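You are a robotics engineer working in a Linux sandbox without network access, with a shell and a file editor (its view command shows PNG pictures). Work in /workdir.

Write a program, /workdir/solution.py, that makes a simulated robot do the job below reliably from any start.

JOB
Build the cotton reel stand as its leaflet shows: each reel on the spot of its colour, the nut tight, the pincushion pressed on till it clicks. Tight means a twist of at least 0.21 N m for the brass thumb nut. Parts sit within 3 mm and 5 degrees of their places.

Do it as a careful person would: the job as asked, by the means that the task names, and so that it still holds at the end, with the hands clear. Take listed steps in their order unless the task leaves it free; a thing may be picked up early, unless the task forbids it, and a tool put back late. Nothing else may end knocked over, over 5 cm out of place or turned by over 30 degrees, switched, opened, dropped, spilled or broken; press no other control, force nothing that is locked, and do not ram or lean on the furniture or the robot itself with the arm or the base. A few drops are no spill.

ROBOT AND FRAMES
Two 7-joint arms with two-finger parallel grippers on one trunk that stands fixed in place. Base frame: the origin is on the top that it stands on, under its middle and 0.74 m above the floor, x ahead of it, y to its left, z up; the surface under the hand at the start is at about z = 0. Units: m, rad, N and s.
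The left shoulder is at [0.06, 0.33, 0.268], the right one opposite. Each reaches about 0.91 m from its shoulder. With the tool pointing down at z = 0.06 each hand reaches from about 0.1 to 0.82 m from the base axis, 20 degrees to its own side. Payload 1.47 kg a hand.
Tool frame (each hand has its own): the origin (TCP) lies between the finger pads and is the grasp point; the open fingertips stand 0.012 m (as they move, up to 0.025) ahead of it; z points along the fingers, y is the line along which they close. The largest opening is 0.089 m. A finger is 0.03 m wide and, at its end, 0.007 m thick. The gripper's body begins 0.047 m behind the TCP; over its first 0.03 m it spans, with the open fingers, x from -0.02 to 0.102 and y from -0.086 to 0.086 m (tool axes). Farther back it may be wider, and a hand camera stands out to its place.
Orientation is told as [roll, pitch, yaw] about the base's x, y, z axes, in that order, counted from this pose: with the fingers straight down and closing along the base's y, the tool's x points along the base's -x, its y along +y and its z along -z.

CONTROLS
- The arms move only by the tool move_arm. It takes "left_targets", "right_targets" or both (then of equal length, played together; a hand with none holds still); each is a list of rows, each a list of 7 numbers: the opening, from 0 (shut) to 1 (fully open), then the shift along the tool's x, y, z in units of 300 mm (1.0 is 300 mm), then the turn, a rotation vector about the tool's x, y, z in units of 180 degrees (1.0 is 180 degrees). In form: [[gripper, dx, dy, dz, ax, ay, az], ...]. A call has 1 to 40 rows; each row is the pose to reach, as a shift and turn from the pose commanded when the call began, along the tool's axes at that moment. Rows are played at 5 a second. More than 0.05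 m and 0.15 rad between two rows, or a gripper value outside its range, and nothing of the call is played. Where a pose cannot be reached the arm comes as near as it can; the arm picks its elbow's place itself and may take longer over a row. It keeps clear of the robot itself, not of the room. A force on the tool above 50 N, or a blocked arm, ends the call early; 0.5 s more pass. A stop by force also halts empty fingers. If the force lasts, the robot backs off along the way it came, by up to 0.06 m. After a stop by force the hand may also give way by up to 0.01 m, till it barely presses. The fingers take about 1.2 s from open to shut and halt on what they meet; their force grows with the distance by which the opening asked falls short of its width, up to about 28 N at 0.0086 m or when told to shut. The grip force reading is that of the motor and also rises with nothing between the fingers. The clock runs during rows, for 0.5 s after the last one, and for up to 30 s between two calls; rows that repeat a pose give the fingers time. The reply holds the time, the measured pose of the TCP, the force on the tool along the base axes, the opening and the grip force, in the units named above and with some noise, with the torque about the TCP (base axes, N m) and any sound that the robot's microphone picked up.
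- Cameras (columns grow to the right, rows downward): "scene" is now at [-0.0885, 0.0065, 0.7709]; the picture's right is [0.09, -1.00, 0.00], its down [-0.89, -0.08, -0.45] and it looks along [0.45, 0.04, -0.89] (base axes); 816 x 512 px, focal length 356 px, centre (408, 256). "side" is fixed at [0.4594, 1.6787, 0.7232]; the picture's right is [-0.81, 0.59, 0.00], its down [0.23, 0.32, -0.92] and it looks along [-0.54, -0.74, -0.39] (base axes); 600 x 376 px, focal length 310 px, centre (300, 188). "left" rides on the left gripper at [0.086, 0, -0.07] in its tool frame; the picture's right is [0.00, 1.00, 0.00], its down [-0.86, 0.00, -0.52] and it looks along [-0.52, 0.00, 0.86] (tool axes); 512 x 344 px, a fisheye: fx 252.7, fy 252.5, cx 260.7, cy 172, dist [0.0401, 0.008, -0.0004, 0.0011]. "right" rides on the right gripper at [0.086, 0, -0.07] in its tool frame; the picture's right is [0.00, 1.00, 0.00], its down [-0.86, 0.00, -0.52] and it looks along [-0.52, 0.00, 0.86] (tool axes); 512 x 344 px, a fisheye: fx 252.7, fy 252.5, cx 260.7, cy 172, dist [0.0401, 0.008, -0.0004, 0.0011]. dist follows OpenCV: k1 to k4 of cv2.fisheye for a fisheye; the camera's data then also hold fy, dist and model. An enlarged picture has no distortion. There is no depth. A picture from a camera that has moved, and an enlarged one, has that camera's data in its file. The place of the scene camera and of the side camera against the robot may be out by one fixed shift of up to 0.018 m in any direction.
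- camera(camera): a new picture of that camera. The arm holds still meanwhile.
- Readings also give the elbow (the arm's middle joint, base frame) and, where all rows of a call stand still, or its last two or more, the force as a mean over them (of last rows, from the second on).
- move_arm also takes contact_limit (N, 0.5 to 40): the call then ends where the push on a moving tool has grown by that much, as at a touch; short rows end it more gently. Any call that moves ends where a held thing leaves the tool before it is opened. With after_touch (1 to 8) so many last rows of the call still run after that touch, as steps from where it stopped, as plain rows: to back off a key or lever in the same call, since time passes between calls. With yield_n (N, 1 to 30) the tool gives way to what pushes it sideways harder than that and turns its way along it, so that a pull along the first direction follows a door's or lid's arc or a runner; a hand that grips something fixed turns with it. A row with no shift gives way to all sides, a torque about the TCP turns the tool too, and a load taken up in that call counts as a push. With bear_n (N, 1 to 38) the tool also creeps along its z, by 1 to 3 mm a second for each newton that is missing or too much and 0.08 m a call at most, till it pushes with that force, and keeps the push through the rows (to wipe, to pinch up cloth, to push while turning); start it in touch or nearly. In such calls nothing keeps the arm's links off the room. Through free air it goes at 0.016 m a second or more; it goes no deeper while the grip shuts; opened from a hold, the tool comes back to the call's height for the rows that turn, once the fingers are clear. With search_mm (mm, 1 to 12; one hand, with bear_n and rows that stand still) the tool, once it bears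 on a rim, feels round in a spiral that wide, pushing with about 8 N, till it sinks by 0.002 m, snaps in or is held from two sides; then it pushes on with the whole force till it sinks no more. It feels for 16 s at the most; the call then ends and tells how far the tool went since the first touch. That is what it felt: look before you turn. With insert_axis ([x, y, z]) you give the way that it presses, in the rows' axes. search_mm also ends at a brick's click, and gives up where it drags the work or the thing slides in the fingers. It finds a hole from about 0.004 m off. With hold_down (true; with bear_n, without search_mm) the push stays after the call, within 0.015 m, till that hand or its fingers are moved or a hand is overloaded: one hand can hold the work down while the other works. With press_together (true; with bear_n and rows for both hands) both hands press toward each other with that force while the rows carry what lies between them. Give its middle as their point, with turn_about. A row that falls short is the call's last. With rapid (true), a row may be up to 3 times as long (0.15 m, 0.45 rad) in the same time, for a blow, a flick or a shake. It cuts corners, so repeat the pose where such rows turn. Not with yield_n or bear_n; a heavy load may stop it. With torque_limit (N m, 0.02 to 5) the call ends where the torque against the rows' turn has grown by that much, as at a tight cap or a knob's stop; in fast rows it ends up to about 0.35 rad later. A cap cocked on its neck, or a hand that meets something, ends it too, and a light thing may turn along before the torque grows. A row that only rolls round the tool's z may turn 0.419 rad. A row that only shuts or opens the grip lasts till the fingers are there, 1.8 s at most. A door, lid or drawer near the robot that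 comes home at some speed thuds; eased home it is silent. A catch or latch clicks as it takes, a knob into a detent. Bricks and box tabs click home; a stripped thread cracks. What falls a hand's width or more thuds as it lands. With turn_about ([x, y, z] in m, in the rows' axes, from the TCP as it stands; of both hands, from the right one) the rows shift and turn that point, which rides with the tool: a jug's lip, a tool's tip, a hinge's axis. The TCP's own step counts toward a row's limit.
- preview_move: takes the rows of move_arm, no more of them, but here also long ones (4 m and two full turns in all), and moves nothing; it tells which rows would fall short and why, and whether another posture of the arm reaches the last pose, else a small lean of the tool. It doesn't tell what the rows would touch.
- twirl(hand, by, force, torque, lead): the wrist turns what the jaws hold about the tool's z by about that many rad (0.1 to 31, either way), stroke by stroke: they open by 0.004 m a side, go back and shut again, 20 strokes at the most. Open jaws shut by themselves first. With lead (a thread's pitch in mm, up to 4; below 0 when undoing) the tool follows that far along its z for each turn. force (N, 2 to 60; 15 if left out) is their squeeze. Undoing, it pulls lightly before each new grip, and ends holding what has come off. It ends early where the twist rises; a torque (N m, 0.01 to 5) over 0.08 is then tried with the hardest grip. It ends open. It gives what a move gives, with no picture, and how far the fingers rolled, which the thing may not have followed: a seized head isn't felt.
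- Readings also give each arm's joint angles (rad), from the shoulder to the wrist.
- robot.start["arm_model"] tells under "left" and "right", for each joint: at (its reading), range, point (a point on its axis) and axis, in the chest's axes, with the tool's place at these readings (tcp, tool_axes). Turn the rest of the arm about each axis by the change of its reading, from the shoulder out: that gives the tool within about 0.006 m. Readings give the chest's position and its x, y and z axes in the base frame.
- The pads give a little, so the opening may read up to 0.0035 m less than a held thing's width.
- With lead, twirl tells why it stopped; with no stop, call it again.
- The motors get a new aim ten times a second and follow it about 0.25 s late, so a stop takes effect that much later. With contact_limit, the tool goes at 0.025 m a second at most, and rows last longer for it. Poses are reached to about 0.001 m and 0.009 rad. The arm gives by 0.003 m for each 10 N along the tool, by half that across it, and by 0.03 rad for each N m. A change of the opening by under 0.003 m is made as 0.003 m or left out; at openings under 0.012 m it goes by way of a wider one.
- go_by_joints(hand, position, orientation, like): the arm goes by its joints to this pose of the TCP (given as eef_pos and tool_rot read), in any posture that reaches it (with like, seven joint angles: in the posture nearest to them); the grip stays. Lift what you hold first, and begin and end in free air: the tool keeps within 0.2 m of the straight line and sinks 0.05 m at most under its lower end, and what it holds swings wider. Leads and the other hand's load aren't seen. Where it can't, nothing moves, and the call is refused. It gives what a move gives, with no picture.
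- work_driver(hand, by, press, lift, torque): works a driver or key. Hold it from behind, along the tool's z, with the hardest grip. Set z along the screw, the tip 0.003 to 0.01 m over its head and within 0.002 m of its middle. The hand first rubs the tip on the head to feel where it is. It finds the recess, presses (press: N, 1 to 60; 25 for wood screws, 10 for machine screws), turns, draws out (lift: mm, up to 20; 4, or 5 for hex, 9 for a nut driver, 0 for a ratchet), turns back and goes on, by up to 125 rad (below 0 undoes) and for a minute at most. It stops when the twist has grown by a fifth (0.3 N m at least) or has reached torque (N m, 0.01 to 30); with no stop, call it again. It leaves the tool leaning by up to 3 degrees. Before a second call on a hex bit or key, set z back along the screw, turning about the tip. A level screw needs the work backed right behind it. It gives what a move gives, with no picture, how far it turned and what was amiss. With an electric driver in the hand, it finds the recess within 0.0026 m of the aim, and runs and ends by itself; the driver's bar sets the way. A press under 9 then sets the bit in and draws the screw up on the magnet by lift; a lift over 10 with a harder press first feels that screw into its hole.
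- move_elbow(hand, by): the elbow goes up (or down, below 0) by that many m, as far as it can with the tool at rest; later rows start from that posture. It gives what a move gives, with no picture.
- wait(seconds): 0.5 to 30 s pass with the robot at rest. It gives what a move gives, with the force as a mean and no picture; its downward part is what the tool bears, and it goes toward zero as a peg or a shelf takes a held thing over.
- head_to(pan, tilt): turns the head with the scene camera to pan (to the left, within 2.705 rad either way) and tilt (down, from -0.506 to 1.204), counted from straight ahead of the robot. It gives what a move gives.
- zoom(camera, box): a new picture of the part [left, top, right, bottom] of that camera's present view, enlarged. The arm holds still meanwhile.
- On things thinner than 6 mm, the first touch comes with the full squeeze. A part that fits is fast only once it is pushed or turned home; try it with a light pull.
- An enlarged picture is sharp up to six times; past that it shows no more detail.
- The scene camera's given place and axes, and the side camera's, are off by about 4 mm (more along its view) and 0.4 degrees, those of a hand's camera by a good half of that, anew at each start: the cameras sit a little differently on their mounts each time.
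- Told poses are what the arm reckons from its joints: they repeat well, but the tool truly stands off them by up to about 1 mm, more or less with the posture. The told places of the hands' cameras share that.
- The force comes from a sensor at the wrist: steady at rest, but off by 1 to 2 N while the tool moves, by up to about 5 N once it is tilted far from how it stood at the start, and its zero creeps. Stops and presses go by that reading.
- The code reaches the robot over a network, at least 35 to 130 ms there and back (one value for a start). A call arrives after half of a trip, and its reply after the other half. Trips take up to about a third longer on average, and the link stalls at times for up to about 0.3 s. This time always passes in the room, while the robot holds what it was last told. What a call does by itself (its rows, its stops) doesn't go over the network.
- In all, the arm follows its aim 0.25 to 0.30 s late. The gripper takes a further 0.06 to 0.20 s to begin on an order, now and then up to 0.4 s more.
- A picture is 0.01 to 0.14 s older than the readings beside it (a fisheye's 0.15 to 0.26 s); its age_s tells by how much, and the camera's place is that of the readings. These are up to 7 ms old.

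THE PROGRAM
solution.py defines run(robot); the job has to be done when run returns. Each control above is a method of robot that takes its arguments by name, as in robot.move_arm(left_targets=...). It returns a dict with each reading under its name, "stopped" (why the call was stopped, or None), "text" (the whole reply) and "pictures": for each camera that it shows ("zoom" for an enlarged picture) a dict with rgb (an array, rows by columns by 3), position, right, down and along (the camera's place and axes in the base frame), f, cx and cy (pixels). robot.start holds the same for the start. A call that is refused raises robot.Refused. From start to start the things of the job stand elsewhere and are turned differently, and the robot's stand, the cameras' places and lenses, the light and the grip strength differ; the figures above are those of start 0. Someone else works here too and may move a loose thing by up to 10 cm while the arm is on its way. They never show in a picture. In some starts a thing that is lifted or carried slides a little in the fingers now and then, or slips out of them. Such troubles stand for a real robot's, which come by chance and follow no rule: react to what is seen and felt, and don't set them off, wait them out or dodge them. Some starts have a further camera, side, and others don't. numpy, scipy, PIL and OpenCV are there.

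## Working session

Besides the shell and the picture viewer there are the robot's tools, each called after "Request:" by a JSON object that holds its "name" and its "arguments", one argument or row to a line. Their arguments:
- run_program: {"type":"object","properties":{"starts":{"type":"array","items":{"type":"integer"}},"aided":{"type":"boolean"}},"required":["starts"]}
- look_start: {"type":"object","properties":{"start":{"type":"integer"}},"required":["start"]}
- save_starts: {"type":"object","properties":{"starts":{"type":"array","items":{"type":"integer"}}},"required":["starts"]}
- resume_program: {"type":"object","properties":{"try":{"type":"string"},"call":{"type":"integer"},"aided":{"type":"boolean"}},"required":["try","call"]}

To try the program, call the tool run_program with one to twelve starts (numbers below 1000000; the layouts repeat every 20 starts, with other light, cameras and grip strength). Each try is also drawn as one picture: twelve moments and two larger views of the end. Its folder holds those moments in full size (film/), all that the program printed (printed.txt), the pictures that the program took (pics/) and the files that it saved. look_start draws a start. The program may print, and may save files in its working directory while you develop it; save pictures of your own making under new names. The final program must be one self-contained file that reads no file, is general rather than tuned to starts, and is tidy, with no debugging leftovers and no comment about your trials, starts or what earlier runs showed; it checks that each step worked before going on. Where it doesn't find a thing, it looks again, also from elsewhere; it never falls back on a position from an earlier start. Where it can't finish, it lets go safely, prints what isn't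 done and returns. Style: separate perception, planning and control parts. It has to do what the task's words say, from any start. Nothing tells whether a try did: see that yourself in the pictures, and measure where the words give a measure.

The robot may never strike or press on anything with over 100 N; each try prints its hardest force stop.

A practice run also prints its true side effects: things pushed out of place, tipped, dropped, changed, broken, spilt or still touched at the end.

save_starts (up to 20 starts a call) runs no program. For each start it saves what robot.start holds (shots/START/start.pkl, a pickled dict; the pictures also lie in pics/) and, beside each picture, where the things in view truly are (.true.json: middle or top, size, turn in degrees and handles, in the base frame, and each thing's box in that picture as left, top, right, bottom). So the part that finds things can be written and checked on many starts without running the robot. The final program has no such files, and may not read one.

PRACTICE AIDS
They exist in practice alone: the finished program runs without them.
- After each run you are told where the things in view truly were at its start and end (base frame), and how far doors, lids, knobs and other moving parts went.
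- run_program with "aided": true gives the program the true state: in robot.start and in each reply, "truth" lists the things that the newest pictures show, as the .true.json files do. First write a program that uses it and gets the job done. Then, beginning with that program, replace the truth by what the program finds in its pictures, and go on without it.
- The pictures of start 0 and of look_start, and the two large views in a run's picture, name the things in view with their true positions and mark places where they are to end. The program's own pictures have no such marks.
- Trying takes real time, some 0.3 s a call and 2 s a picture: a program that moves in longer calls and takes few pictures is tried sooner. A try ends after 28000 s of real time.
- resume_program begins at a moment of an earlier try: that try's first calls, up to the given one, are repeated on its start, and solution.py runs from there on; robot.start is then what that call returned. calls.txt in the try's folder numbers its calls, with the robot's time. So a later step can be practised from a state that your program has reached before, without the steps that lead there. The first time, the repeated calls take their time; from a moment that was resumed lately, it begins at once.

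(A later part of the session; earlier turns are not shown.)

```bash
cd /workdir && cat src/15_world.py; cat dev/log.py; cat dev/drop.py; cat dev/lk.py
```

```text
def find_clutter(view, walls, leaflets, bodies):
    """Posts round every coloured thing on the table that is none of the bodies."""
    known = np.zeros(view.rgb.shape[:2], np.uint8)
    for body in bodies:
        draw(known, view.camera, body, "hidden")
    for foot in leaflets:
        corners = leaflet_points(np.array([[-0.5], [0.5]]) * LEAFLET_WIDTH, [0.0, 1.0])
        fill_hull(known, view.camera, foot + corners.reshape(-1, 3), HIDDEN)

    def square(metres):
        return np.ones((1 + round(metres / view.camera.pixel_size(np.zeros(3))),) * 2, np.uint8)

    vivid = np.linalg.norm(cv2.blur(view.chroma, (3, 3)), axis=2) > 0.12
    strange = (vivid & (cv2.dilate(known, square(0.016)) == 0)).astype(np.uint8)
    strange = cv2.dilate(cv2.morphologyEx(strange, cv2.MORPH_OPEN, square(0.005)), square(0.006))
    heights = np.arange(0.0, 0.15, 0.005)
    cells = np.array([(x, y, 0.0) for x in np.arange(0.0, walls[0] - 0.05, 0.01)
                      for y in np.arange(walls[1] + 0.05, FAR_LEFT, 0.01)])
    filled = sample(strange, view.camera.project(cells[:, None] + heights[:, None] * UP))
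    mostly = np.cumsum(filled, axis=1) >= 0.75 * np.arange(1, len(heights) + 1)
    tops = (heights * filled * mostly).max(1) * filled[:, 0]
    return np.column_stack([cells[:, :2], np.full(len(cells), 0.007), tops + 0.01])[tops > 0]


# ---- What is known of the table ------------------------------------------------------

SEEN, SURELY_SEEN = 0.6, 0.68                   # scores of a sighting
TRACKED = 0.45                                  # support of a fit of the stand


class World:
    """The room, and the last place at which each part was seen."""

    def __init__(self):
        self.walls, self.leaflets = None, []
        self.clutter = np.empty((0, 4))
        self.parts = {}
        self.mounted = set()
        self.lost = set()                       # not where they were last seen
        self.fallen = set()                     # these may lie on their sides

    def loose(self):
        return [shape for shape in LOOSE_PARTS if shape not in self.mounted]

    def stand(self):
        return [body for shape, body in self.parts.items() if shape is BASE or shape in self.mounted]

    def riders(self, host):
        return [self.parts[shape] for shape in LOOSE_PARTS
                if shape in self.mounted and HOST[shape] is host]

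    def neighbours(self, shape):
        """The loose parts that may be in the way of a hand that takes this one, nearest first."""
        gaps = {other: np.linalg.norm(self.parts[other].middle - self.parts[shape].middle)
                - other.radius for other in self.loose() if other is not shape}
        return sorted((other for other in gaps if gaps[other] < 0.09), key=gaps.get)

    def seat(self, shape):
        return seat_on(self.parts[HOST[shape]], shape)

    def stand_shape(self):
        """The base and all that is mounted on it, as one shape."""
        inner = [self.parts[BASE].inverse().carry(self.parts[shape]) for shape in self.mounted]
        return replace(BASE, solids=BASE.solids + tuple(
            solid.placed(body) for body in inner for solid in body.shape.solids))

    def tier_twist(self):
        return wrap(self.parts[TIER].yaw - self.parts[BASE].yaw)

    def at_turn_of(self, shape):
        """The world as it will be when this part's turn has come."""
        future = copy.copy(self)
        future.parts, future.mounted = dict(self.parts), set(self.mounted)
        for earlier in LOOSE_PARTS[:LOOSE_PARTS.index(shape)]:
            future.parts[earlier] = future.seat(earlier)
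            future.mounted.add(earlier)
        return future

    def note(self, body):
        """Notes a part's new place; what is mounted on it goes along."""
        for rider in self.riders(body.shape):
            self.note(body.carry(self.parts[body.shape].inverse().carry(rider)))
        self.parts[body.shape] = body
        self.lost.discard(body.shape)

    def note_drop(self, body):
        """Notes where a part left the fingers; where it came to rest has yet to be seen."""
        self.note(body)
        self.lost.add(body.shape)
        self.fallen.add(body.shape)

    def read_room(self, view):
        self.walls = find_walls(view) or self.walls
        self.leaflets = find_leaflets(view) or self.leaflets

    def read_table(self, view):
        self.parts = {shape: body for shape, body in self.parts.items() if shape is BASE}
        self.spot(view, [BASE, *LOOSE_PARTS])
        self.clutter = find_clutter(view, self.walls, self.leaflets, self.parts.values())

    def spot(self, view, shapes):
        """Looks for parts that rest on the table, notes them and returns their shapes."""
        found = [Sighting(replace(body, shape=shape), score)
                 for shape in shapes for lean in (0.0, *shape.leans * (shape in self.fallen))
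                 for body, score in sightings(view, resting_poses(
                     self.stand_shape() if shape is BASE else shape, lean=lean))]
        taken = [body for body in self.stand() if BASE not in shapes]
        for body, score in sorted(found, key=lambda sighting: -sighting.score):
            before = self.parts.get(body.shape)
            moved = before is not None and np.linalg.norm(before.middle - body.middle) > 0.04
            if (score > (SURELY_SEEN if moved else SEEN) and self._is_open(view, body, taken)
                    and all(other.shape is not body.shape for other in taken)):
                taken.append(body)
                self.note(body)
                if moved or before is None:
                    nearby = post_distances(self.clutter, body.rim_points()) < 0.01
                    self.clutter = self.clutter[~nearby]
        return {body.shape for body in taken} & {*shapes}

    def _is_open(self, view, body, others):
        """Whether the body would have room, and the camera a free sight of it."""
        eye, (ahead, right) = view.camera.position, self.walls
        ray = np.linspace(body.middle, eye, int(np.linalg.norm(eye - body.middle) / 0.004))
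        on_table = 0.015 < body.middle[0] < ahead and right < body.middle[1] < FAR_LEFT
        if not on_table or any(leaflet_distances(foot, ray).min() < 0 for foot in self.leaflets):
            return False
        posts = np.reshape([post for other in others for post in other.posts()], (-1, 4))
        radii = 0.6 * body.shape.radius * (np.arange(len(ray)) == 0)
        return bool(np.all(post_distances(posts, ray, radii) > 0))

    def track(self, view, host, held=None):
        """Measures the base or the mounted tier anew; tells whether it was where expected."""
        body, riders = self.parts[host], [r for r in self.riders(host) if r.shape is not TIER]
        in_front = [view.tool.carry(held)] if held else []
        if host is BASE and TIER in self.mounted:
            in_front += [self.parts[TIER], *self.riders(TIER)]
        fit = fit_resting(view, body, in_front, [body.inverse().carry(r) for r in riders])
        if fit.support > TRACKED:
            self.note(fit.body)
        return fit.support > TRACKED

    def confirm(self, view, seat):
        """A part as the picture shows it on its pin, at about this place; or None."""
        shape = seat.shape
        order = nearest_last(view, [seat] + [b for b in self.stand() if b.shape is not shape])
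        in_front = order[[body.shape for body in order].index(shape) + 1:]
        fit = fit_on_pin(view, seat, in_front)
        return fit.body if judge(view, fit, in_front, alone=False).score > SEEN else None


# ---- development logging (never part of the final file)
import pickle, time, traceback, sys
np.set_printoptions(precision=4, suppress=True, linewidth=200)
_LOG = []; _L = {}
def _note(*a):
    _L['f'].write(f"[{_L['n']:3d} {_L['link'].readings['time_s']:6.1f}] " + ' '.join(str(round(float(x), 4)) if isinstance(x, (float, np.floating)) else str(x) for x in a) + '\n'); _L['f'].flush()
def _mm(v): return np.round(np.asarray(v) * 1000, 1).tolist()
def _wrap(cls, name, after=None, before=None):
    orig = getattr(cls, name)
    def f(*a, **k):
        if before: before(*a, **k)
        r = orig(*a, **k)
        if after: after(r, *a, **k)
        return r
    setattr(cls, name, f)
class _G:
    def __getattr__(s, k): return globals()[k]
    def __setattr__(s, k, v): globals()[k] = v
def _after_call(r, link, control, **k):
    _L['n'] += 1
    t = r if isinstance(r, str) else r['text']
    if control == 'preview_move':
        if 'every' not in t: _note('PREVIEW', t[:200])
        return
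    extra = [l for l in t.split('\n') if not l.startswith(('left_', 'right_', 'time_s', 'chest', 'head ')) and l.strip()]
    if control in ('move_arm', 'twirl', 'go_by_joints') and (r['stopped'] or 'heard' in t or 'search_mm' in k or control == 'twirl'):
        side = k.get('hand') or ('left' if 'left_targets' in k else 'right')
        _note('  *', control, {a: b for a, b in k.items() if 'targets' not in a and a not in ('like', 'position', 'orientation')}, r[side + '_eef_pos'], 'F', r[side + '_force'], 'open', r[side + '_opening'], ' | '.join(extra)[:420])
    if control in ('camera', 'zoom'):
        _L['pic'] = r['pictures'][k['camera'] if control == 'camera' else 'zoom']; _L['truth'] = r.get('truth')
_wrap(Link, 'call', _after_call)
def _state(job):
    w = job.world; B = lambda b: b and (b.shape.name, b.origin, b.axes)
    return dict(parts=[B(b) for b in w.parts.values()], mounted=[s.name for s in w.mounted], held=[B(a.held) for a in job.arms], walls=w.walls, leaflets=w.leaflets, clutter=w.clutter,
                joints=[a.posture.joints for a in job.arms])
def _after_look(v, arm, pts):
    pic = dict(_L['pic'])
    _LOG.append(dict(n=_L['n'], tag=sys._getframe(2).f_code.co_name, side=arm.side, pic=pic, gains=arm.gains, mount=arm.mount_error, opening=arm.opening, truth=_L['truth'], state=_state(_L['job'])))
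_wrap(Arm, 'look', _after_look)
_wrap(Job, 'mount', before=lambda j, s: _note('== mount', s.name))
_wrap(Job, 'move_aside', before=lambda j, s: _note('== aside', s.name))
_wrap(Job, 'find_lost', before=lambda j: j.world.lost and _note('== search', [s.name for s in j.world.lost]))
_wrap(Job, 'sweep', before=lambda j, s: _note('== sweep', s.name))
_wrap(Job, 'look_round', lambda r, j: _note('shift', _mm(j.head.shift), 'walls', j.world.walls))
_wrap(_G(), 'calibrate', lambda r, v, f: _note('calib', len(v), _mm(r[0]), 'base', r[1].origin, round(np.degrees(r[1].yaw), 1), 'miss', _mm(r[2])))
_wrap(Job, 'grasp', before=lambda j, a, e, p: _note('grasp', a.side, 'tilt', round(-np.arcsin(p.axes[2, 0]), 2), 'yaw', round(np.degrees(p.yaw)), e.origin))
def _after_fit(r, view, *a, **k):
    who = sys._getframe(2).f_code.co_name
    if who in ('measure_between_fingers', 'track', 'line_up', 'confirm'):
        b0 = view.tool.carry(a[0]) if who == 'line_up' else a[0]
        d = r.body.origin - b0.origin
        _note('   ', who[:7], r.body.shape.name[:8], 'sup', round(r.support, 2), 'n', len(r.edges.local) if r.edges else 0, 'd', _mm(d @ view.tool.axes if who[0] in 'ml' else d), 'rot', np.round(np.degrees(rotation_vector(r.body.axes @ b0.axes.T)), 1).tolist())
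for _n in ('fit_resting', 'fit_held', 'fit_on_pin'): _wrap(_G(), _n, _after_fit)
_wrap(_G(), 'judge', lambda r, *a, **k: _note('    judge', round(r.score, 2)) if k.get('alone') is False else None)
_mi = Mishap.__init__
def _minit(s, m): _mi(s, m); _note('!! MISHAP', m)
Mishap.__init__ = _minit
_ji = Job.__init__
def _jinit(s, robot): _ji(s, robot); _L.update(job=s, link=s.link, n=0, f=open('trace.txt', 'w'))
Job.__init__ = _jinit
_run = run
def run(robot):
    try:
        _run(robot)
    except Exception:
        _note(traceback.format_exc()); print(traceback.format_exc()[-300:])
    finally:
        _note('end cpu', round(time.process_time()))
        pickle.dump(_LOG, open('looks.pkl', 'wb'))


# ---- development only: let parts fall on purpose, to practise picking them up again
_D = dict(done=set(), skip=set())
ATTEMPTS = 4
_follow = Arm.follow
def _follow_drop(arm, way):
    rng = _D.setdefault('rng', np.random.default_rng(int(abs(arm.link.robot.start['left_eef_pos'][0] * 1e4)) + 1))
    sh = arm.held and arm.held.shape
    if sh and sh not in _D['done'] and sys._getframe(2).f_code.co_name == 'carry':
        _D['done'].add(sh)
        leg = list(itertools.takewhile(lambda s: type(s) is not Posture, way.steps))[:36]
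        if len(leg) > 2 and rng.uniform() < {TIER: 0.4, COLUMN: 0.6}.get(sh, 1.0) and arm.can_follow(leg):
            k = int(rng.integers(1, len(leg)))
            poses = (leg + leg[-1:] * 4)[:k + 4]
            rows = arm._rows(poses)
            for r in list(rows.values())[0][max(k - 2, 0):]: r[0] = min(1.0, (arm.opening + 0.008) / FULL_OPENING)
            arm.link.call('move_arm', **rows); arm.pose = poses[-1]
            _note('== DROP', sh.name, 'at', leg[k].carry(arm.held).origin, 'dbase', np.linalg.norm((leg[k].origin - _L['job'].world.parts[BASE].origin)[:2]))
            arm.set_width(0.0)
            raise Mishap('dropped on purpose')
    return _follow(arm, way)
Arm.follow = _follow_drop
World.loose = lambda w: [s for s in LOOSE_PARTS if s not in w.mounted and s not in _D['skip']]
_persist = Job.persist
def _persist_skip(job, step, *a):
    try:
        return _persist(job, step, *a)
    except Unfinished as e:
        if not (a and a[0] in SPOT_COLOUR): raise
        _note('== SKIP', a[0].name, e); _D['skip'].add(a[0]); job.world.lost.clear(); job.let_go_safely(); _persist(job, job.rest_both)
Job.persist = _persist_skip
_sp = search_points
def search_points(w, near): return _sp(w, near)[:4]
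def _after_survey(pic, job):
    if job.world.lost:
        tr = {NAMES_(t['name']): t for t in _L['truth'] or []}
        _LOG.append(dict(n=_L['n'], tag='survey', side='scene', pic=dict(pic, position=np.add(pic['position'], job.head.shift)), gains=job.head.gains, mount=np.zeros(6), opening=None, truth=_L['truth'], state=_state(job), lost=[s.name for s in job.world.lost]))
NAMES_ = lambda n: n
_wrap(Job, 'survey', _after_survey)
def _after_spot(r, w, view, shapes):
    for s in w.fallen & r - w.mounted:
        b = w.parts[s]; key = s.name.replace(' reel', '').split()[-1]
        t = next((t for t in _L['truth'] or [] if key in t['name'] and 'peg' not in t['name']), None)
        _note('    seen', s.name, _mm(b.middle), 'lean', round(np.degrees(np.arccos(b.axes[2, 2]))), 'true', t and (_mm(t['centre']), t['tilt']))
_wrap(World, 'spot', _after_spot)
_tt = World.tier_twist
World.tier_twist = lambda w: _tt(w) + _D.get('twist', 0.0)
def _twist_first(job, shape):
    if shape is NUT and 'tw' not in _D:
        _D['tw'] = 1; _D['twist'] = 0.15; _note('== TWIST', _tt(job.world))
        try: job.persist(job.square_tier)
        except Unfinished: pass
        _D['twist'] = 0.0; _note('== TWISTED', _tt(job.world))
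_wrap(Job, 'mount', before=_twist_first)
_wrap(Job, 'square_tier', lambda r, j: _note('== squared', _tt(j.world)))
from sv import *
from mont import mont
def looks(run):
    L=pickle.load(open(glob.glob(f'/workdir/runs/{run}/looks.pkl')[0],'rb'))
    for l in L:
        if 'gains' not in l: l['gains']=gains(int(run.split('start')[1]),l['side'])
    return L
def view(l): return View(l['pic'],l['gains'],l['mount'],l['opening'])
def B(t): return t and Body(t[1],t[2],SHAPES[t[0]])
def world(l):
    s=l['state']; W=World(); W.walls,W.leaflets,W.clutter=s['walls'],s['leaflets'],s['clutter']
    W.parts={SHAPES[t[0]]:B(t) for t in s['parts']}; W.mounted={SHAPES[n] for n in s['mounted']}
    return W
def held(l): return B(l['state']['held'][l['side']=='right'])
def truth(l): return {NAMES[t['name']]:t for t in l['truth'] if t['name'] in NAMES}
def tbody(t): 
    sh=NAMES[t['name']]; return Body(np.array([*t['centre'][:2],t['foot_top_z'][0]]),turn(UP*np.radians(t['yaw'])),sh)
def bgr(l): return np.ascontiguousarray(l['pic']['rgb'][...,::-1])
def at(L,n): return next(l for l in L if l['n']==n)
```

```bash
cd /workdir && cat src/10_perception.py
```

```text
# ======================================================================================
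# Perception
# ======================================================================================

# Each paint's usual colour; only its chromaticity is used.
PAINTS = {
    "wood": (197, 151, 104), "red": (187, 62, 56), "orange": (218, 112, 51),
    "yellow": (204, 166, 49), "green": (70, 128, 71), "blue": (66, 95, 159),
    "purple": (114, 70, 135), "pink": (210, 132, 140), "white": (204, 194, 175),
    "brass": (130, 93, 23), "velvet": (169, 61, 62),
}
TABLE_PAINT = np.array([118.0, 133.0, 137.0])
SUNLIGHT = np.array([1.07, 1.0, 0.88])          # how a patch of sun tints a colour
SHEEN = np.array([0.62, 1.0, 1.0])              # velvet looks greyer at its outline
DARK_MATERIALS = ("black", "bore")
MATERIALS = ("unknown", "hidden", "steel", "thread", *DARK_MATERIALS, *PAINTS)
UNKNOWN, HIDDEN, STEEL, THREAD = range(4)
MOUNT_SPREADS = np.array([0.0015, 0.0015, 0.0025, 0.003, 0.003, 0.003])


def chromaticity(rgb):
    """Two colour coordinates that do not change with brightness."""
    rgb = np.asarray(rgb, np.float32) + 2
    opponents = np.float32([[0.707, 0.408], [-0.707, 0.408], [0.0, -0.816]])
    return rgb @ opponents / rgb.sum(-1, keepdims=True)


def paint_likeness(chroma, material):
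    """From 0 to 1, how near chromaticities are to that of a paint, in shade or in sun."""
    light = SHEEN if material == "velvet" else SUNLIGHT
    paint, tinted = chromaticity([PAINTS[material], light * PAINTS[material]])
    strength = np.linalg.norm(paint)
    x, y = paint / strength
    scale = np.float32([[x, -y], [y, x]]) / np.float32([0.03 + 0.1 * strength,
                                                        0.02 + 0.02 * strength])
    offset, tint = (chroma - paint) @ scale, (tinted - paint) @ scale
    offset -= np.clip(offset @ tint / (tint @ tint), 0, 1)[..., None] * tint
    return 1 / (1 + ((offset ** 2).sum(-1) / 3) ** 2)


def white_balance(rgb):
    """Gains that take out the tint of the lamps and the camera, told by the shaded table."""
    pixels = cv2.blur(np.float32(rgb), (5, 5))[::4, ::4].reshape(-1, 3)
    gains = np.log(TABLE_PAINT / (pixels[pixels[:, 1] > 45] + 1))
    gains -= gains[:, 1:2]
    gains = gains[np.linalg.norm(gains, axis=1) < 0.36]
    coolest_first = gains[np.argsort(gains[:, 2] - gains[:, 0])]
    return np.float32(np.exp(np.median(coolest_first[:len(gains) // 5], axis=0)))


@dataclass(frozen=True)
class Camera:
    """A pinhole camera; its axes are the picture's right, its down and the line of sight."""
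    position: np.ndarray
    axes: np.ndarray
    focal: float
    centre: np.ndarray
    size: tuple

    def project(self, points):
        local = (points - self.position) @ self.axes
        return local[..., :2] / np.maximum(local[..., 2:], 0.005) * self.focal + self.centre

    def on_level(self, pixel, height):
        """Where a pixel's ray meets the level plane at this height, or None."""
        ray = self.axes @ np.append((np.asarray(pixel) - self.centre) / self.focal, 1.0)
        if ray[2] > -0.2:
            return None
        return self.position + ray * (height - self.position[2]) / ray[2]

    def inside(self, pixels, border=0.0):
        return np.all((pixels >= border) & (pixels <= np.subtract(self.size, 1 + border)), axis=-1)

    def pixel_size(self, point):
        return max((point - self.position) @ self.axes[:, 2], 0.005) / self.focal

    def corrected(self, error):
        """The camera after a shift and a turn, both given in its own axes."""
        return replace(self, position=self.position + self.axes @ error[:3],
                       axes=self.axes @ turn(error[3:]))

    def window(self, corner, size):
        return replace(self, centre=self.centre - corner, size=tuple(int(s) for s in size))

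    def shrunk(self, factor):
        return replace(self, focal=self.focal / factor, centre=(self.centre + 0.5) / factor - 0.5,
                       size=(self.size[0] // factor, self.size[1] // factor))


class View:
    """A picture with its camera. A hand's view also knows where its own fingers are."""

    def __init__(self, picture, gains, mount_error=np.zeros(6), opening=None):
        self.rgb = cv2.GaussianBlur(np.float32(picture["rgb"]) * gains, (0, 0), 0.7)
        axes = np.column_stack([picture["right"], picture["down"], picture["along"]])
        self.told = Camera(np.array(picture["position"], float), turn(rotation_vector(axes)),
                           picture["f"], np.array([picture["cx"], picture["cy"]]) - 0.5,
                           self.rgb.shape[1::-1])
        self.camera = self.told.corrected(mount_error)
        self.opening = opening
        self.tool = Frame(self.told.position, self.told.axes).carry(HAND_CAMERA.inverse())
        self.log = np.log(self.rgb + 12)
        self.chroma = chromaticity(self.rgb)
        self._likeness = {}

    def likeness(self, material, factor=1):
        """For each pixel, from 0 to 1, how much it looks like the material."""
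        if (material, factor) not in self._likeness:
            if factor == 1:
                result = self._compare(material)
            else:
                width, height = self.camera.shrunk(factor).size
                result = cv2.resize(self.likeness(material)[:height * factor, :width * factor],
                                    (width, height), interpolation=cv2.INTER_AREA)
            self._likeness[material, factor] = result.astype(np.float32)
        return self._likeness[material, factor]

    def _compare(self, material):
        if material in DARK_MATERIALS:
            return np.clip((0.72 - self._relative_brightness()) / 0.25, 0, 1)
        table = paint_likeness(chromaticity(TABLE_PAINT), material)
        result = np.clip((paint_likeness(self.chroma, material) - table) / (1 - table), 0, 1)
        if material == "white":
            result *= np.clip((self._relative_brightness() - 0.35) / 0.25, 0, 1)
        return result

    def _relative_brightness(self):
        """Brightness against the brightest nearby, which shadows change little."""
        brightness = self.rgb.max(-1)
        reach = 2 * int(0.045 * self.camera.focal / (1 if self.opening is not None else 5)) + 1
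        smooth = cv2.blur(brightness, (3, 3))
        return brightness / (cv2.dilate(smooth, np.ones((reach, reach), np.uint8)) + 1)

    def finger_corners(self):
        boxes = finger_boxes(self.opening) if self.opening is not None else ()
        return [self.tool.point(list(itertools.product(*zip(*box)))) for box in boxes]


def sample(image, pixels):
    grid = np.asarray(pixels, np.float32).reshape(-1, pixels.shape[-2], 2)
    values = cv2.remap(image, grid, None, cv2.INTER_LINEAR, borderMode=cv2.BORDER_REPLICATE)
    return values.reshape(pixels.shape[:-1] + image.shape[2:])


# ---- Drawing a part as a camera would see it -----------------------------------------

def circle(solid, radius, z):
    return RING * radius + [solid.x, solid.y, z]


def fill_hull(canvas, camera, points, value):
    pixels = np.clip(camera.project(points), -4000, 4000)
    cv2.fillConvexPoly(canvas, cv2.convexHull(np.int32(np.round(pixels * 16))), value, shift=4)


def draw(canvas, camera, body, material=None):
    """Paints the body's materials, or all of it in one material, from far to near."""
    body = body.facing(camera.position)
    eye = (camera.position - body.origin) @ body.axes[:, 2]
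    facing = [s for s in body.shape.solids if s.z0 < s.z1 or eye > s.z1]
    for solid in sorted(facing, key=lambda s: -abs((s.z0 + s.z1) / 2 - eye)):
        rims = np.vstack([circle(solid, solid.r0, solid.z0), circle(solid, solid.r1, solid.z1)])
        fill_hull(canvas, camera, body.point(rims), MATERIALS.index(material or solid.material))


def render(camera, body, in_front=(), fingers=()):
    """The material that each pixel should show."""
    canvas = np.zeros(camera.size[::-1], np.uint8)
    draw(canvas, camera, body)
    for other in in_front:
        draw(canvas, camera, other, "hidden")
    for corners in fingers:
        fill_hull(canvas, camera, corners, HIDDEN)
    return canvas


def frame_round(camera, body, border):
    """Corner and size of the box of pixels that holds the body."""
    rims = [circle(s, r, z)[::4] for s in body.shape.solids if s.material != "steel"
            for r, z in ((s.r0, s.z0), (s.r1, s.z1))]
    pixels = np.clip(camera.project(body.point(np.vstack(rims))), -1500, 2500)
    corner = np.floor(pixels.min(0) - border).astype(int)
    return corner, np.ceil(pixels.max(0) + border).astype(int) - corner


def cut(image, corner, size, outside=0.0):
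    """A box of the image, filled up where it lies outside."""
    result = np.full((size[1], size[0]), outside, image.dtype)
    low, high = np.maximum(corner, 0), np.minimum(corner + size, image.shape[1::-1])
    if np.all(high > low):
        a, b = low - corner, high - corner
        result[a[1]:b[1], a[0]:b[0]] = image[low[1]:high[1], low[0]:high[0]]
    return result


# ---- Finding a part by its colours ---------------------------------------------------

class Sighting(NamedTuple):
    body: Body
    score: float


def resemblance(view, body, factor=1, reach=0, in_front=(), alone=True):
    """How well the picture shows the body, from 0 to 1, at each shift of up to reach pixels.

    Every material has to be where the body has it and, for a body that stands alone, not in
    the band round it.
    """
    camera = view.camera.shrunk(factor)
    band = max(2, round(0.3 * min(body.shape.radius, 0.03) / camera.pixel_size(body.middle)))
    corner, size = frame_round(camera, body, band + 1)
    nothing = np.zeros((2 * reach + 1, 2 * reach + 1), np.float32)
    if size.max() > 1200:
        return nothing
    labels = render(camera.window(corner, size), body, in_front,
                    view.finger_corners() if reach == 0 else ())

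    def mean_over(mask, material):
        mask = np.float32(mask / mask.sum())
        patch = cut(view.likeness(material, factor), corner - reach, size + 2 * reach)
        if reach == 0:
            return (patch * mask).sum(keepdims=True)
        return cv2.matchTemplate(patch, mask, cv2.TM_CCORR)

    depths = {MATERIALS[m]: cv2.distanceTransform(np.uint8(labels == m), cv2.DIST_L2, 3).clip(0, 4)
              for m in np.unique(labels) if m > THREAD and (labels == m).sum() >= 6}
    if not depths:
        return nothing
    terms = [mean_over(depth ** 2, material) for material, depth in depths.items()]
    weights = [(0.4 if material == "bore" else 1.0) * min(1.0, depth[depth > 0].mean() / 2.5) ** 2
               for material, depth in depths.items()]
    weights = list(np.divide(weights, max(weights)))
    own = ((labels > HIDDEN) & (labels != STEEL)).astype(np.uint8)
    grown = [cv2.dilate(own, cv2.getStructuringElement(cv2.MORPH_ELLIPSE, (2 * k + 1,) * 2))
             for k in (1, band + 1)]
    around = (grown[1] > grown[0]) & (labels == UNKNOWN)
    if alone and around.any():
        vivid = [material for material in depths if material not in ("white", *DARK_MATERIALS)]
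        if body.shape.pins:
            vivid = ["wood"]
        spill = sum(mean_over(around, material) for material in vivid)
        terms.append(1 - 1.5 * spill)
        weights.append(1.5)
    logs = [w * np.log(np.clip(t, 0.02, 1)) for w, t in zip(weights, terms)]
    return np.exp(sum(logs) / sum(weights))


def best_match(view, poses, pixel, factor, reach):
    """The score and the place of the pose that the picture shows best within reach of a pixel."""
    camera, best = view.camera.shrunk(factor), Sighting(None, 0.0)
    for pose in poses:
        anchor = camera.on_level(pixel, pose.middle[2])
        if anchor is None or not (-0.15 < anchor[0] < 0.9 and abs(anchor[1]) < 1.0):
            break
        scores = resemblance(view, pose.shifted(anchor - pose.middle), factor, reach)
        _, score, _, peak = cv2.minMaxLoc(scores)
        middle = camera.on_level(np.add(pixel, peak) - reach, pose.middle[2])
        if score > best.score and middle is not None:
            best = Sighting(pose.shifted(middle - pose.middle), score)
    return best


def candidates(view, poses, count=4):
    """The likeliest places of a part. poses lists the ways in which it may rest."""
    shape = poses[0].shape
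    ahead = view.camera.on_level(np.divide(view.camera.size, 2), 0.0)
    pixel = view.camera.pixel_size(ahead) if ahead is not None else 0.001
    factor = max(1, round(max(shape.radius / 16, 0.0011) / pixel))
    camera, reach = view.camera.shrunk(factor), 24
    materials = {solid.material for solid in shape.solids} & {*PAINTS, "black"}
    if shape is CUSHION:
        materials.remove("wood")                # it is hidden from above
    paints = [view.likeness(material, factor) > 0.5 for material in materials]
    found = []
    for cell in itertools.product(*(range(reach, s + reach, 2 * reach) for s in camera.size)):
        near = np.s_[max(cell[1] - 2 * reach, 0):cell[1] + 2 * reach,
                     max(cell[0] - 2 * reach, 0):cell[0] + 2 * reach]
        if sum(np.count_nonzero(paint[near]) < 6 for paint in paints) <= len(paints) // 3:
            found.append(best_match(view, poses, cell, factor, reach))
    best = []
    for body, score in sorted(found, key=lambda sighting: -sighting.score):
        if score > 0.3 and len(best) < count and all(
                np.linalg.norm(body.middle - other.middle) > shape.radius for other in best):
            centred = best_match(view, poses, camera.project(body.middle), factor, reach // 3)
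            best.append(centred.body or body)
    return best


# ---- Measuring a part by its edges ---------------------------------------------------

class Edges(NamedTuple):
    """Points on a part's rims, with where the picture shows each of them."""
    local: np.ndarray
    pixels: np.ndarray
    normals: np.ndarray
    weights: np.ndarray

    def misses(self, camera, body):
        return ((camera.project(body.point(self.local)) - self.pixels) * self.normals).sum(1)


def side_lines(solid, eye):
    """Points on the two lines in which an eye, given in the part's frame, sees its sides."""
    bearing = np.arctan2(eye[1], eye[0])
    aside = np.arccos(min(solid.r0 / (np.hypot(*eye[:2]) + 1e-9), 1.0))
    return [solid.r0 * heading(bearing + way * aside) + UP * z
            for way in (-1, 1) for z in np.arange(solid.z0 + 0.002, solid.z1 - 0.001, 0.002)]


def visible_rims(view, body, in_front):
    """The rim points at which the material changes: place, pixel, normal and both materials.

    The base's own rim is rounded and is left out. The sides of a lying part count as rims.
    """
    solids = [s for s in body.shape.solids if s.material != "steel" and s.r0 < BASE.radius]
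    rims = {(s.x, s.y, r, z): circle(s, r, z) for s in solids
            for r, z in ((s.r0, s.z0), (s.r1, s.z1))
            if not any(lid.z0 == z < lid.z1 and lid.r0 > r and s.z0 < z for lid in solids)}
    sides = [point for s in solids if s.r0 == s.r1 and not body.upright
             for point in side_lines(s, body.inverse().point(view.camera.position))]
    local = np.vstack([*rims.values(), *sides])
    tangents = np.vstack([np.cross(UP, RING)] * len(rims) + [UP] * len(sides))
    camera = view.camera
    pixels = camera.project(body.point(local))
    normals = (camera.project(body.point(local + 1e-4 * tangents)) - pixels)[:, ::-1] * [1, -1]
    normals /= np.linalg.norm(normals, axis=1, keepdims=True) + 1e-12
    labels = render(camera, body, in_front, view.finger_corners())
    at = np.round([pixels - 1.6 * normals, pixels + 1.6 * normals]).astype(int)
    at = np.clip(at, 0, np.subtract(camera.size, 1))
    before, after = both = labels[at[..., 1], at[..., 0]]
    keep = (before != after) & camera.inside(pixels, 4) & ~np.isin(both, (HIDDEN, STEEL)).any(0)
    return local[keep], pixels[keep], normals[keep], before[keep], after[keep]


def measure_edges(view, body, reach, in_front=()):
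    """Looks up to reach metres across each rim for a step between the expected materials."""
    local, pixels, normals, before, after = visible_rims(view, body, in_front)
    if len(local) < 12:
        return None
    span = int(np.clip(reach / view.camera.pixel_size(body.middle), 2, 60))
    offsets = np.arange(-span - 2.5, span + 2.6, 0.5)
    lines = pixels[:, None] + offsets[:, None] * normals[:, None]
    colours = sample(view.log, lines)
    step = colours[:, 6:-4] - colours[:, 4:-6]
    contrast = np.linalg.norm(step - 0.6 * step.mean(2, keepdims=True), axis=2)
    strength = np.sqrt(contrast)
    for materials, shifted in ((before, lines[:, :-10]), (after, lines[:, 10:])):
        for material in np.unique(materials[materials > THREAD]):
            rows = materials == material
            strength[rows] *= 0.2 + 0.8 * sample(view.likeness(MATERIALS[material]), shifted[rows])
    peaks = (contrast[:, 1:-1] >= contrast[:, :-2]) & (contrast[:, 1:-1] >= contrast[:, 2:])
    strength = strength[:, 1:-1] * peaks
    rows, best = np.arange(len(local)), strength.argmax(1)
    a, b, c = (contrast[rows, best + k] for k in range(3))
    offset = offsets[best + 6] + 0.25 * np.clip((a - c) / np.minimum(a - 2 * b + c, -1e-6), -1, 1)
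    weights = np.clip((strength[rows, best] - 0.08) / 0.15, 0, 1)
    return Edges(local, pixels + offset[:, None] * normals, normals, weights)


def nearest_last(view, bodies):
    """The bodies in the order in which they cover one another."""
    return sorted(bodies, key=lambda body: (round(body.origin[2], 3),
                                            -np.linalg.norm(body.origin - view.camera.position)))


def measure_together(view, body, riders, reach, in_front):
    """The edges of a body and of the parts that stand on it, which are given in its frame."""
    bodies = [body] + nearest_last(view, map(body.carry, riders))
    found = []
    for k, part in enumerate(b.facing(view.camera.position) for b in bodies):
        edges = measure_edges(view, part, reach, [*bodies[k + 1:], *in_front])
        if edges is not None:
            found.append(edges._replace(local=body.inverse().point(part.point(edges.local))))
    return Edges(*map(np.concatenate, zip(*found))) if found else None


class Fit(NamedTuple):
    body: Body
    support: float                              # the share of its rims that the picture shows
    edges: Edges = None


def edge_support(view, body, edges):
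    tolerance = max(1.2, 0.0005 / view.camera.pixel_size(body.middle))
    return float(np.mean(edges.weights * (abs(edges.misses(view.camera, body)) < tolerance)))


def fit_edges(view, place, spreads, reaches, in_front=(), riders=()):
    """Fits place(values) -> body to the picture; spreads are the values' likely sizes."""
    spreads = np.asarray(spreads, float)
    values = np.zeros(len(spreads))
    for reach in reaches:
        body = place(values * spreads)
        edges = measure_together(view, body, riders, reach, in_front)
        if edges is None:
            return Fit(body, 0.0)

        def residuals(v):
            return np.append(edges.weights * edges.misses(view.camera, place(v * spreads)), v)

        scale = max(0.5, 0.2 * reach / view.camera.pixel_size(body.middle))
        values = least_squares(residuals, values, loss="cauchy", f_scale=scale, max_nfev=15).x
    body = place(values * spreads)
    return Fit(body, edge_support(view, body, edges), edges)


def fit_resting(view, body, in_front=(), riders=(), reach=0.004, loose_height=False):
    """Measures a part that rests at a known height: its x, y and turn about the vertical."""
    def place(values):
        shift = [values[0], values[1], values[3] if loose_height else 0.0]
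        return body.turned(turn(UP * values[2]), body.middle).shifted(shift)

    turnable = bool(body.shape.pins) or abs(body.axes[2, 2]) < 0.95
    spreads = [0.02, 0.02, 0.5 if turnable else 0.0] + [0.005] * loose_height
    reaches = [reach] + [r for r in (0.006, 0.0024, 0.0012, 0.0008) if r < reach]
    return fit_edges(view, place, spreads, reaches, in_front, riders)


def fit_on_pin(view, body, in_front):
    """Measures a part on its pin, on which it may stand higher or lower than expected."""
    def place(values):
        return body.turned(turn(UP * values[3]), body.origin).shifted(values[:3])

    spreads = [0.0003, 0.0003, 0.01, 0.3 * bool(body.shape.pins)]
    return fit_edges(view, place, spreads, (0.004, 0.0025, 0.0012, 0.0008), in_front)


def calibrate(views, fits):
    """The error of a hand camera's mount, from fits of the base in views from several sides.

    Returns the error, the base's place, and the largest mean miss in any view, in metres.
    """
    first = fits[0].body.at_height(0.0)

    def place(values):
        return first.turned(turn(UP * values[8]), first.origin).shifted([*values[6:8], 0.0])

    def misses(values):
        base = place(values)
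        return [fit.edges.weights * fit.edges.misses(view.told.corrected(values[:6]), base)
                * view.camera.pixel_size(base.origin) for view, fit in zip(views, fits)]

    def residuals(values):
        return np.concatenate([*misses(values), 0.001 * values[:6] / MOUNT_SPREADS]) / 0.0003

    values = least_squares(residuals, np.zeros(9), loss="soft_l1", x_scale=0.003).x
    return values[:6], place(values), max(abs(m).mean() for m in misses(values))


def fit_held(view, held):
    """Measures a part that may have slid in the fingers; the fit is in the robot's frame."""
    def placer(start):
        def place(values):
            twist = turn([0.0, values[3], 0.0]) @ turn(start.axes[:, 2] * values[4])
            return view.tool.carry(start.turned(twist, PAD).shifted(values[:3]))
        return place

    spreads = [0.003, 0.001, 0.003, 0.05, 0.1 * bool(held.shape.pins)]
    down = -view.tool.axes[2]
    return max((fit_edges(view, placer(held.shifted(down * slide)), spreads,
                          (0.003, 0.002, 0.0012, 0.0008)) for slide in (0.0, 0.005, 0.01, 0.015)),
               key=lambda fit: fit.support)


def resting_poses(shape, level=0.0, lean=0.0):
    """The part on a level, with its axis leaning so far, turned in each way that shows."""
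    body = Body(np.zeros(3), turn([0.0, lean, 0.0]), shape).resting_on(level)
    turns = 1 if lean % np.pi == 0 and not shape.pins else 12 if shape.reversible else 24
    return [body.turned(turn(UP * k * np.pi / 12), body.middle) for k in range(turns)]


def judge(view, fit, in_front=(), alone=True):
    """A score from 0 to 1 for a fit, by its colours and its edges."""
    colours = float(resemblance(view, fit.body, in_front=in_front, alone=alone)[0, 0])
    return Sighting(fit.body, colours ** 0.7 * fit.support ** 0.3)


def sightings(view, poses):
    """The places at which the picture seems to show a part."""
    shape = poses[0].shape
    reach = max(0.004, shape.radius / 7, 0.0 if poses[0].upright else shape.height / 8)
    return [judge(view, fit_resting(view, body, reach=reach)) for body in candidates(view, poses)]


# ---- The room ------------------------------------------------------------------------

FAR_LEFT = 0.8                                  # the y beyond which the table is of no concern


def edge_score(view, image, inner, outer, step):
    """For each row of point pairs, the share in which the image is higher at the inner point."""
    pixels = [view.camera.project(points) for points in (inner, outer)]
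    seen = view.camera.inside(pixels[0]) & view.camera.inside(pixels[1])
    rise = sample(image, pixels[0]) - sample(image, pixels[1])
    return (np.clip(rise / step, -1, 1) * seen).mean(-1)


def blueness(view):
    return cv2.GaussianBlur(view.log[..., 2] - view.log[..., 0], (0, 0), 0.8)


def find_wall(view, outward, along):
    """How far off, in this direction, the blue table ends at a wall; None if it isn't seen."""
    distances = np.arange(0.45, 1.0, 0.004)
    line = distances[:, None, None] * outward + along
    scores = edge_score(view, blueness(view), line - 0.012 * outward, line + 0.012 * outward, 0.2)
    scores = np.convolve(scores, np.ones(5) / 5, "same")
    strong = np.flatnonzero(scores > max(0.1, 0.45 * scores.max()))
    if not len(strong):
        return None
    last = strong[strong > strong[-1] - 8]
    return float(distances[last[scores[last].argmax()]])


def find_walls(view):
    """The x of the wall ahead and the y of the wall to the right."""
    x, y = np.eye(3)[:2]
    right = find_wall(view, -y, np.linspace(-0.05, 0.7, 100)[:, None] * x)
    if right is None:
        return None
    ahead = find_wall(view, x, (np.linspace(0.0, 1.3, 130)[:, None] - right) * y)
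    return None if ahead is None else (ahead, -right)


def leaflet_points(across, up):
    """Points on a leaflet whose foot's middle is at the origin; up runs from 0 to 1."""
    across, up = np.broadcast_arrays(across, up)
    return np.stack([up * LEAFLET_LEAN, across, up * LEAFLET_HEIGHT], -1)


def find_leaflets(view):
    """The middle of the foot of each leaflet that leans on the table."""
    half, gap = LEAFLET_WIDTH / 2, 0.01
    across, up = np.linspace(-half + gap, half - gap, 16), np.linspace(0.05, 0.95, 12)
    inner, outer = (np.vstack([leaflet_points(across, d / 0.3), leaflet_points(across, 1 - d / 0.3),
                               leaflet_points(half - d, up), leaflet_points(d - half, up)])
                    for d in (gap, -gap))
    feet = np.array([(x, y, 0.0) for x in np.arange(0.3, 0.7, 0.005)
                     for y in np.arange(-0.7, 1.1, 0.006)])
    red = cv2.dilate(view.log[..., 0], np.ones((2, 2), np.uint8))
    scores = np.concatenate([edge_score(view, red, some + inner, some + outer, 0.2)
                             for some in np.array_split(feet[:, None], 20)])
    result = []
    while scores.max() > 0.4:
        result.append(feet[scores.argmax()])
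        scores[abs(feet[:, 1] - result[-1][1]) < LEAFLET_WIDTH] = 0
    return result
```

```bash
cd /workdir && grep -n "" runs/022_start25/trace.txt | awk -F'[][]' '{split($2,a," "); if (a[1]>=535 && a[1]<=600) print}' | cut -c1-260 | head -70; echo; grep "MISHAP\|== " runs/022_start32/trace.txt | cut -c1-170
```

```text
131:[545  867.9] grasp left tilt -0.0 yaw -120 [ 0.4575  0.1977 -0.    ]
132:[546  867.9]     seen purple reel [459.1, 196.3, 22.5] lean 0 true ([458.0, 197.0, 23.0], 0)
133:[549  873.8]     measure purple r sup 0.9 n 248 d [-0.1, 0.5, -0.0] rot [0.0, 0.0, 0.0]
134:[551  875.3]     measure purple r sup 0.86 n 213 d [0.3, 0.4, 0.0] rot [0.0, 0.0, 0.0]
135:[555  879.9]     line_up purple r sup 0.88 n 215 d [0.1, 0.0, -0.3] rot [-0.3, 0.3, 0.0]
136:[555  879.9]     track base sup 0.83 n 425 d [0.1, -0.3, 0.0] rot [0.0, 0.0, -0.0]
137:[556  881.5] !! MISHAP the left arm fell short
138:[557  883.0] !! MISHAP the left arm fell short
139:[557  883.0] == mount purple reel
140:[560  884.5]     line_up purple r sup 0.87 n 214 d [0.0, -0.2, -0.6] rot [-0.5, 0.5, 0.0]
141:[560  884.5]     track base sup 0.86 n 426 d [0.3, 0.0, 0.0] rot [0.0, 0.0, 0.0]
142:[561  886.0] !! MISHAP the left arm fell short
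143:[562  887.6] !! MISHAP the left arm fell short
144:[562  887.6] == mount purple reel
145:[565  889.1]     line_up purple r sup 0.89 n 212 d [0.1, -0.2, -0.7] rot [-0.6, 0.6, -0.0]
146:[565  889.1]     track base sup 0.87 n 419 d [0.1, -0.1, 0.0] rot [0.0, 0.0, -0.0]
147:[566  890.5] !! MISHAP the left arm fell short
148:[567  892.1] !! MISHAP the left arm fell short
149:[567  892.1] == SKIP purple reel 4 attempts at one step failed
150:[567  892.1] == aside purple reel
151:[574  902.6]   * move_arm {'contact_limit': 4.0} [0.1792, -0.0793, 0.0357] F [0.2, 0.6, 0.4] open 0.0295 left joints allow a turn about the tool's z of: [5.585, -1.222] | stopped in row 3 (left hand): the force on the tool changed by as much as was asked; 
152:[582  915.3] == mount upper tier
153:[586  922.4] grasp right tilt -0.0 yaw 135 [ 0.4674 -0.2136  0.    ]
154:[590  927.1]     measure upper ti sup 0.88 n 189 d [0.3, -0.6, -0.0] rot [0.0, 0.0, -0.1]
155:[592  928.6]     measure upper ti sup 0.9 n 176 d [0.2, 0.3, -0.0] rot [0.0, 0.0, 0.0]
156:[595  935.4]   * move_arm {} [0.3834, -0.0401, 0.2641] F [0.4, 0.1, -0.9] open 0.0317 right joints allow a turn about the tool's z of: [4.014, -2.094] | heard: thud
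157:[595  935.4] == DROP upper tier at [ 0.4028 -0.0666  0.215 ] dbase 0.177
158:[596  936.8] !! MISHAP dropped on purpose
159:[600  943.9] == mount upper tier
160:[600  943.9] == search ['upper tier']

[ 71  111.0] == mount column
[ 83  133.8] == DROP column at [0.3726 0.3725 0.1728] dbase 0.3774
[ 84  135.1] !! MISHAP dropped on purpose
[ 87  138.8] == mount column
[ 87  138.8] == search ['column']
[136  243.7] == mount red reel
[155  277.1] == DROP red reel at [0.2614 0.2669 0.103 ] dbase 0.2465
[156  278.6] !! MISHAP dropped on purpose
[163  287.1] == mount red reel
[163  287.1] == search ['red reel']
[181  320.4] == aside red reel
[191  343.5] !! MISHAP the red reel is not between the fingers
[198  353.8] == mount red reel
[198  353.8] == aside red reel
[211  376.2] !! MISHAP the red reel is not between the fingers
[218  386.3] == mount red reel
[218  386.3] == aside red reel
[231  407.9] !! MISHAP the red reel is not between the fingers
[238  418.1] == SKIP red reel 4 attempts at one step failed
[238  418.1] == mount orange reel
[253  437.0] == DROP orange reel at [0.41   0.2018 0.203 ] dbase 0.2572
[254  438.4] !! MISHAP dropped on purpose
[258  444.7] == mount orange reel
[258  444.7] == search ['orange reel']
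[305  513.5] == mount yellow reel
[320  532.8] == DROP yellow reel at [0.2848 0.1267 0.203 ] dbase 0.1172
[321  534.1] !! MISHAP dropped on purpose
[325  540.8] == mount yellow reel
[325  540.8] == search ['yellow reel']
[343  568.1] == aside yellow reel
[392  659.2] == mount green reel
[404  678.4] == DROP green reel at [0.2899 0.3244 0.1486] dbase 0.3038
[405  679.8] !! MISHAP dropped on purpose
[409  685.1] == mount green reel
[409  685.1] == search ['green reel']
[451  750.8] == mount blue reel
[466  770.3] == DROP blue reel at [0.4092 0.015  0.103 ] dbase 0.1849
[467  771.9] !! MISHAP dropped on purpose
[472  780.3] == mount blue reel
[472  780.3] == search ['blue reel']
[517  844.8] == mount purple reel
[538  878.5] == DROP purple reel at [0.3034 0.0848 0.153 ] dbase 0.0994
[539  880.1] !! MISHAP dropped on purpose
[549  891.4] == mount purple reel
[549  891.4] == search ['purple reel']
[591  951.4] == mount upper tier
[601  967.5] !! MISHAP the upper tier is not between the fingers
[604  972.9] == mount upper tier
[608  990.4] !! MISHAP things round the upper tier have moved
[611  995.9] == mount upper tier
[641 1061.2] == squared 0.0141
[641 1061.2] == mount small white reel
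[653 1077.9] == DROP small white reel at [ 0.3975 -0.0249  0.2156] dbase 0.1801
[654 1079.3] !! MISHAP dropped on purpose
[657 1085.3] == mount small white reel
[657 1085.3] == search ['small white reel']
[702 1181.3] == mount small black reel
[714 1197.5] == DROP small black reel at [ 0.3883 -0.1489  0.1903] dbase 0.2384
[715 1198.9] !! MISHAP dropped on purpose
[719 1205.7] == mount small black reel
[719 1205.7] == search ['small black reel']
[764 1285.2] == mount small pink reel
[779 1302.3] == DROP small pink reel at [ 0.3628 -0.1089  0.1568] dbase 0.1925
[780 1303.7] !! MISHAP dropped on purpose
[785 1311.3] == mount small pink reel
[785 1311.3] == search ['small pink reel']
[829 1384.1] == TWIST -0.0248
[852 1411.0] == squared -0.1355
[852 1411.0] == TWISTED -0.1355
[852 1411.0] == mount thumb nut
[864 1425.5] == DROP thumb nut at [ 0.402  -0.3107  0.1739] dbase 0.3795
[865 1426.9] !! MISHAP dropped on purpose
[868 1431.3] == mount thumb nut
[868 1431.3] == search ['thumb nut']
[893 1462.7] !! MISHAP the thumb nut is not between the fingers
[896 1468.0] == mount thumb nut
[903 1476.6] !! MISHAP the thumb nut is not between the fingers
[906 1482.1] == mount thumb nut
[946 1536.3] !! MISHAP the upper tier is still turned
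[964 1560.2] !! MISHAP the upper tier is still turned
[982 1584.1] !! MISHAP the upper tier is still turned
[1000 1607.7] !! MISHAP the upper tier is still turned
```

```bash
cd /workdir && sed -n 545,562p runs/022_start25/calls.txt | cut -c1-400; ls runs/022_start25 | head -20
```

```text
545 867.9 s move_arm
546 867.9 s zoom
547 871.0 s move_arm
548 873.8 s move_arm
549 873.8 s zoom
550 875.3 s move_arm
551 875.3 s zoom
552 876.9 s move_arm
553 877.1 s preview_move
554 879.9 s move_arm
555 879.9 s zoom
556 881.5 s move_arm
557 883.0 s move_arm
558 883.2 s preview_move
559 884.5 s move_arm
560 884.6 s zoom
561 886.0 s move_arm
562 887.6 s move_arm
calls.txt
film
film.png
looks.pkl
pics
printed.txt
solution.py
trace.txt
```

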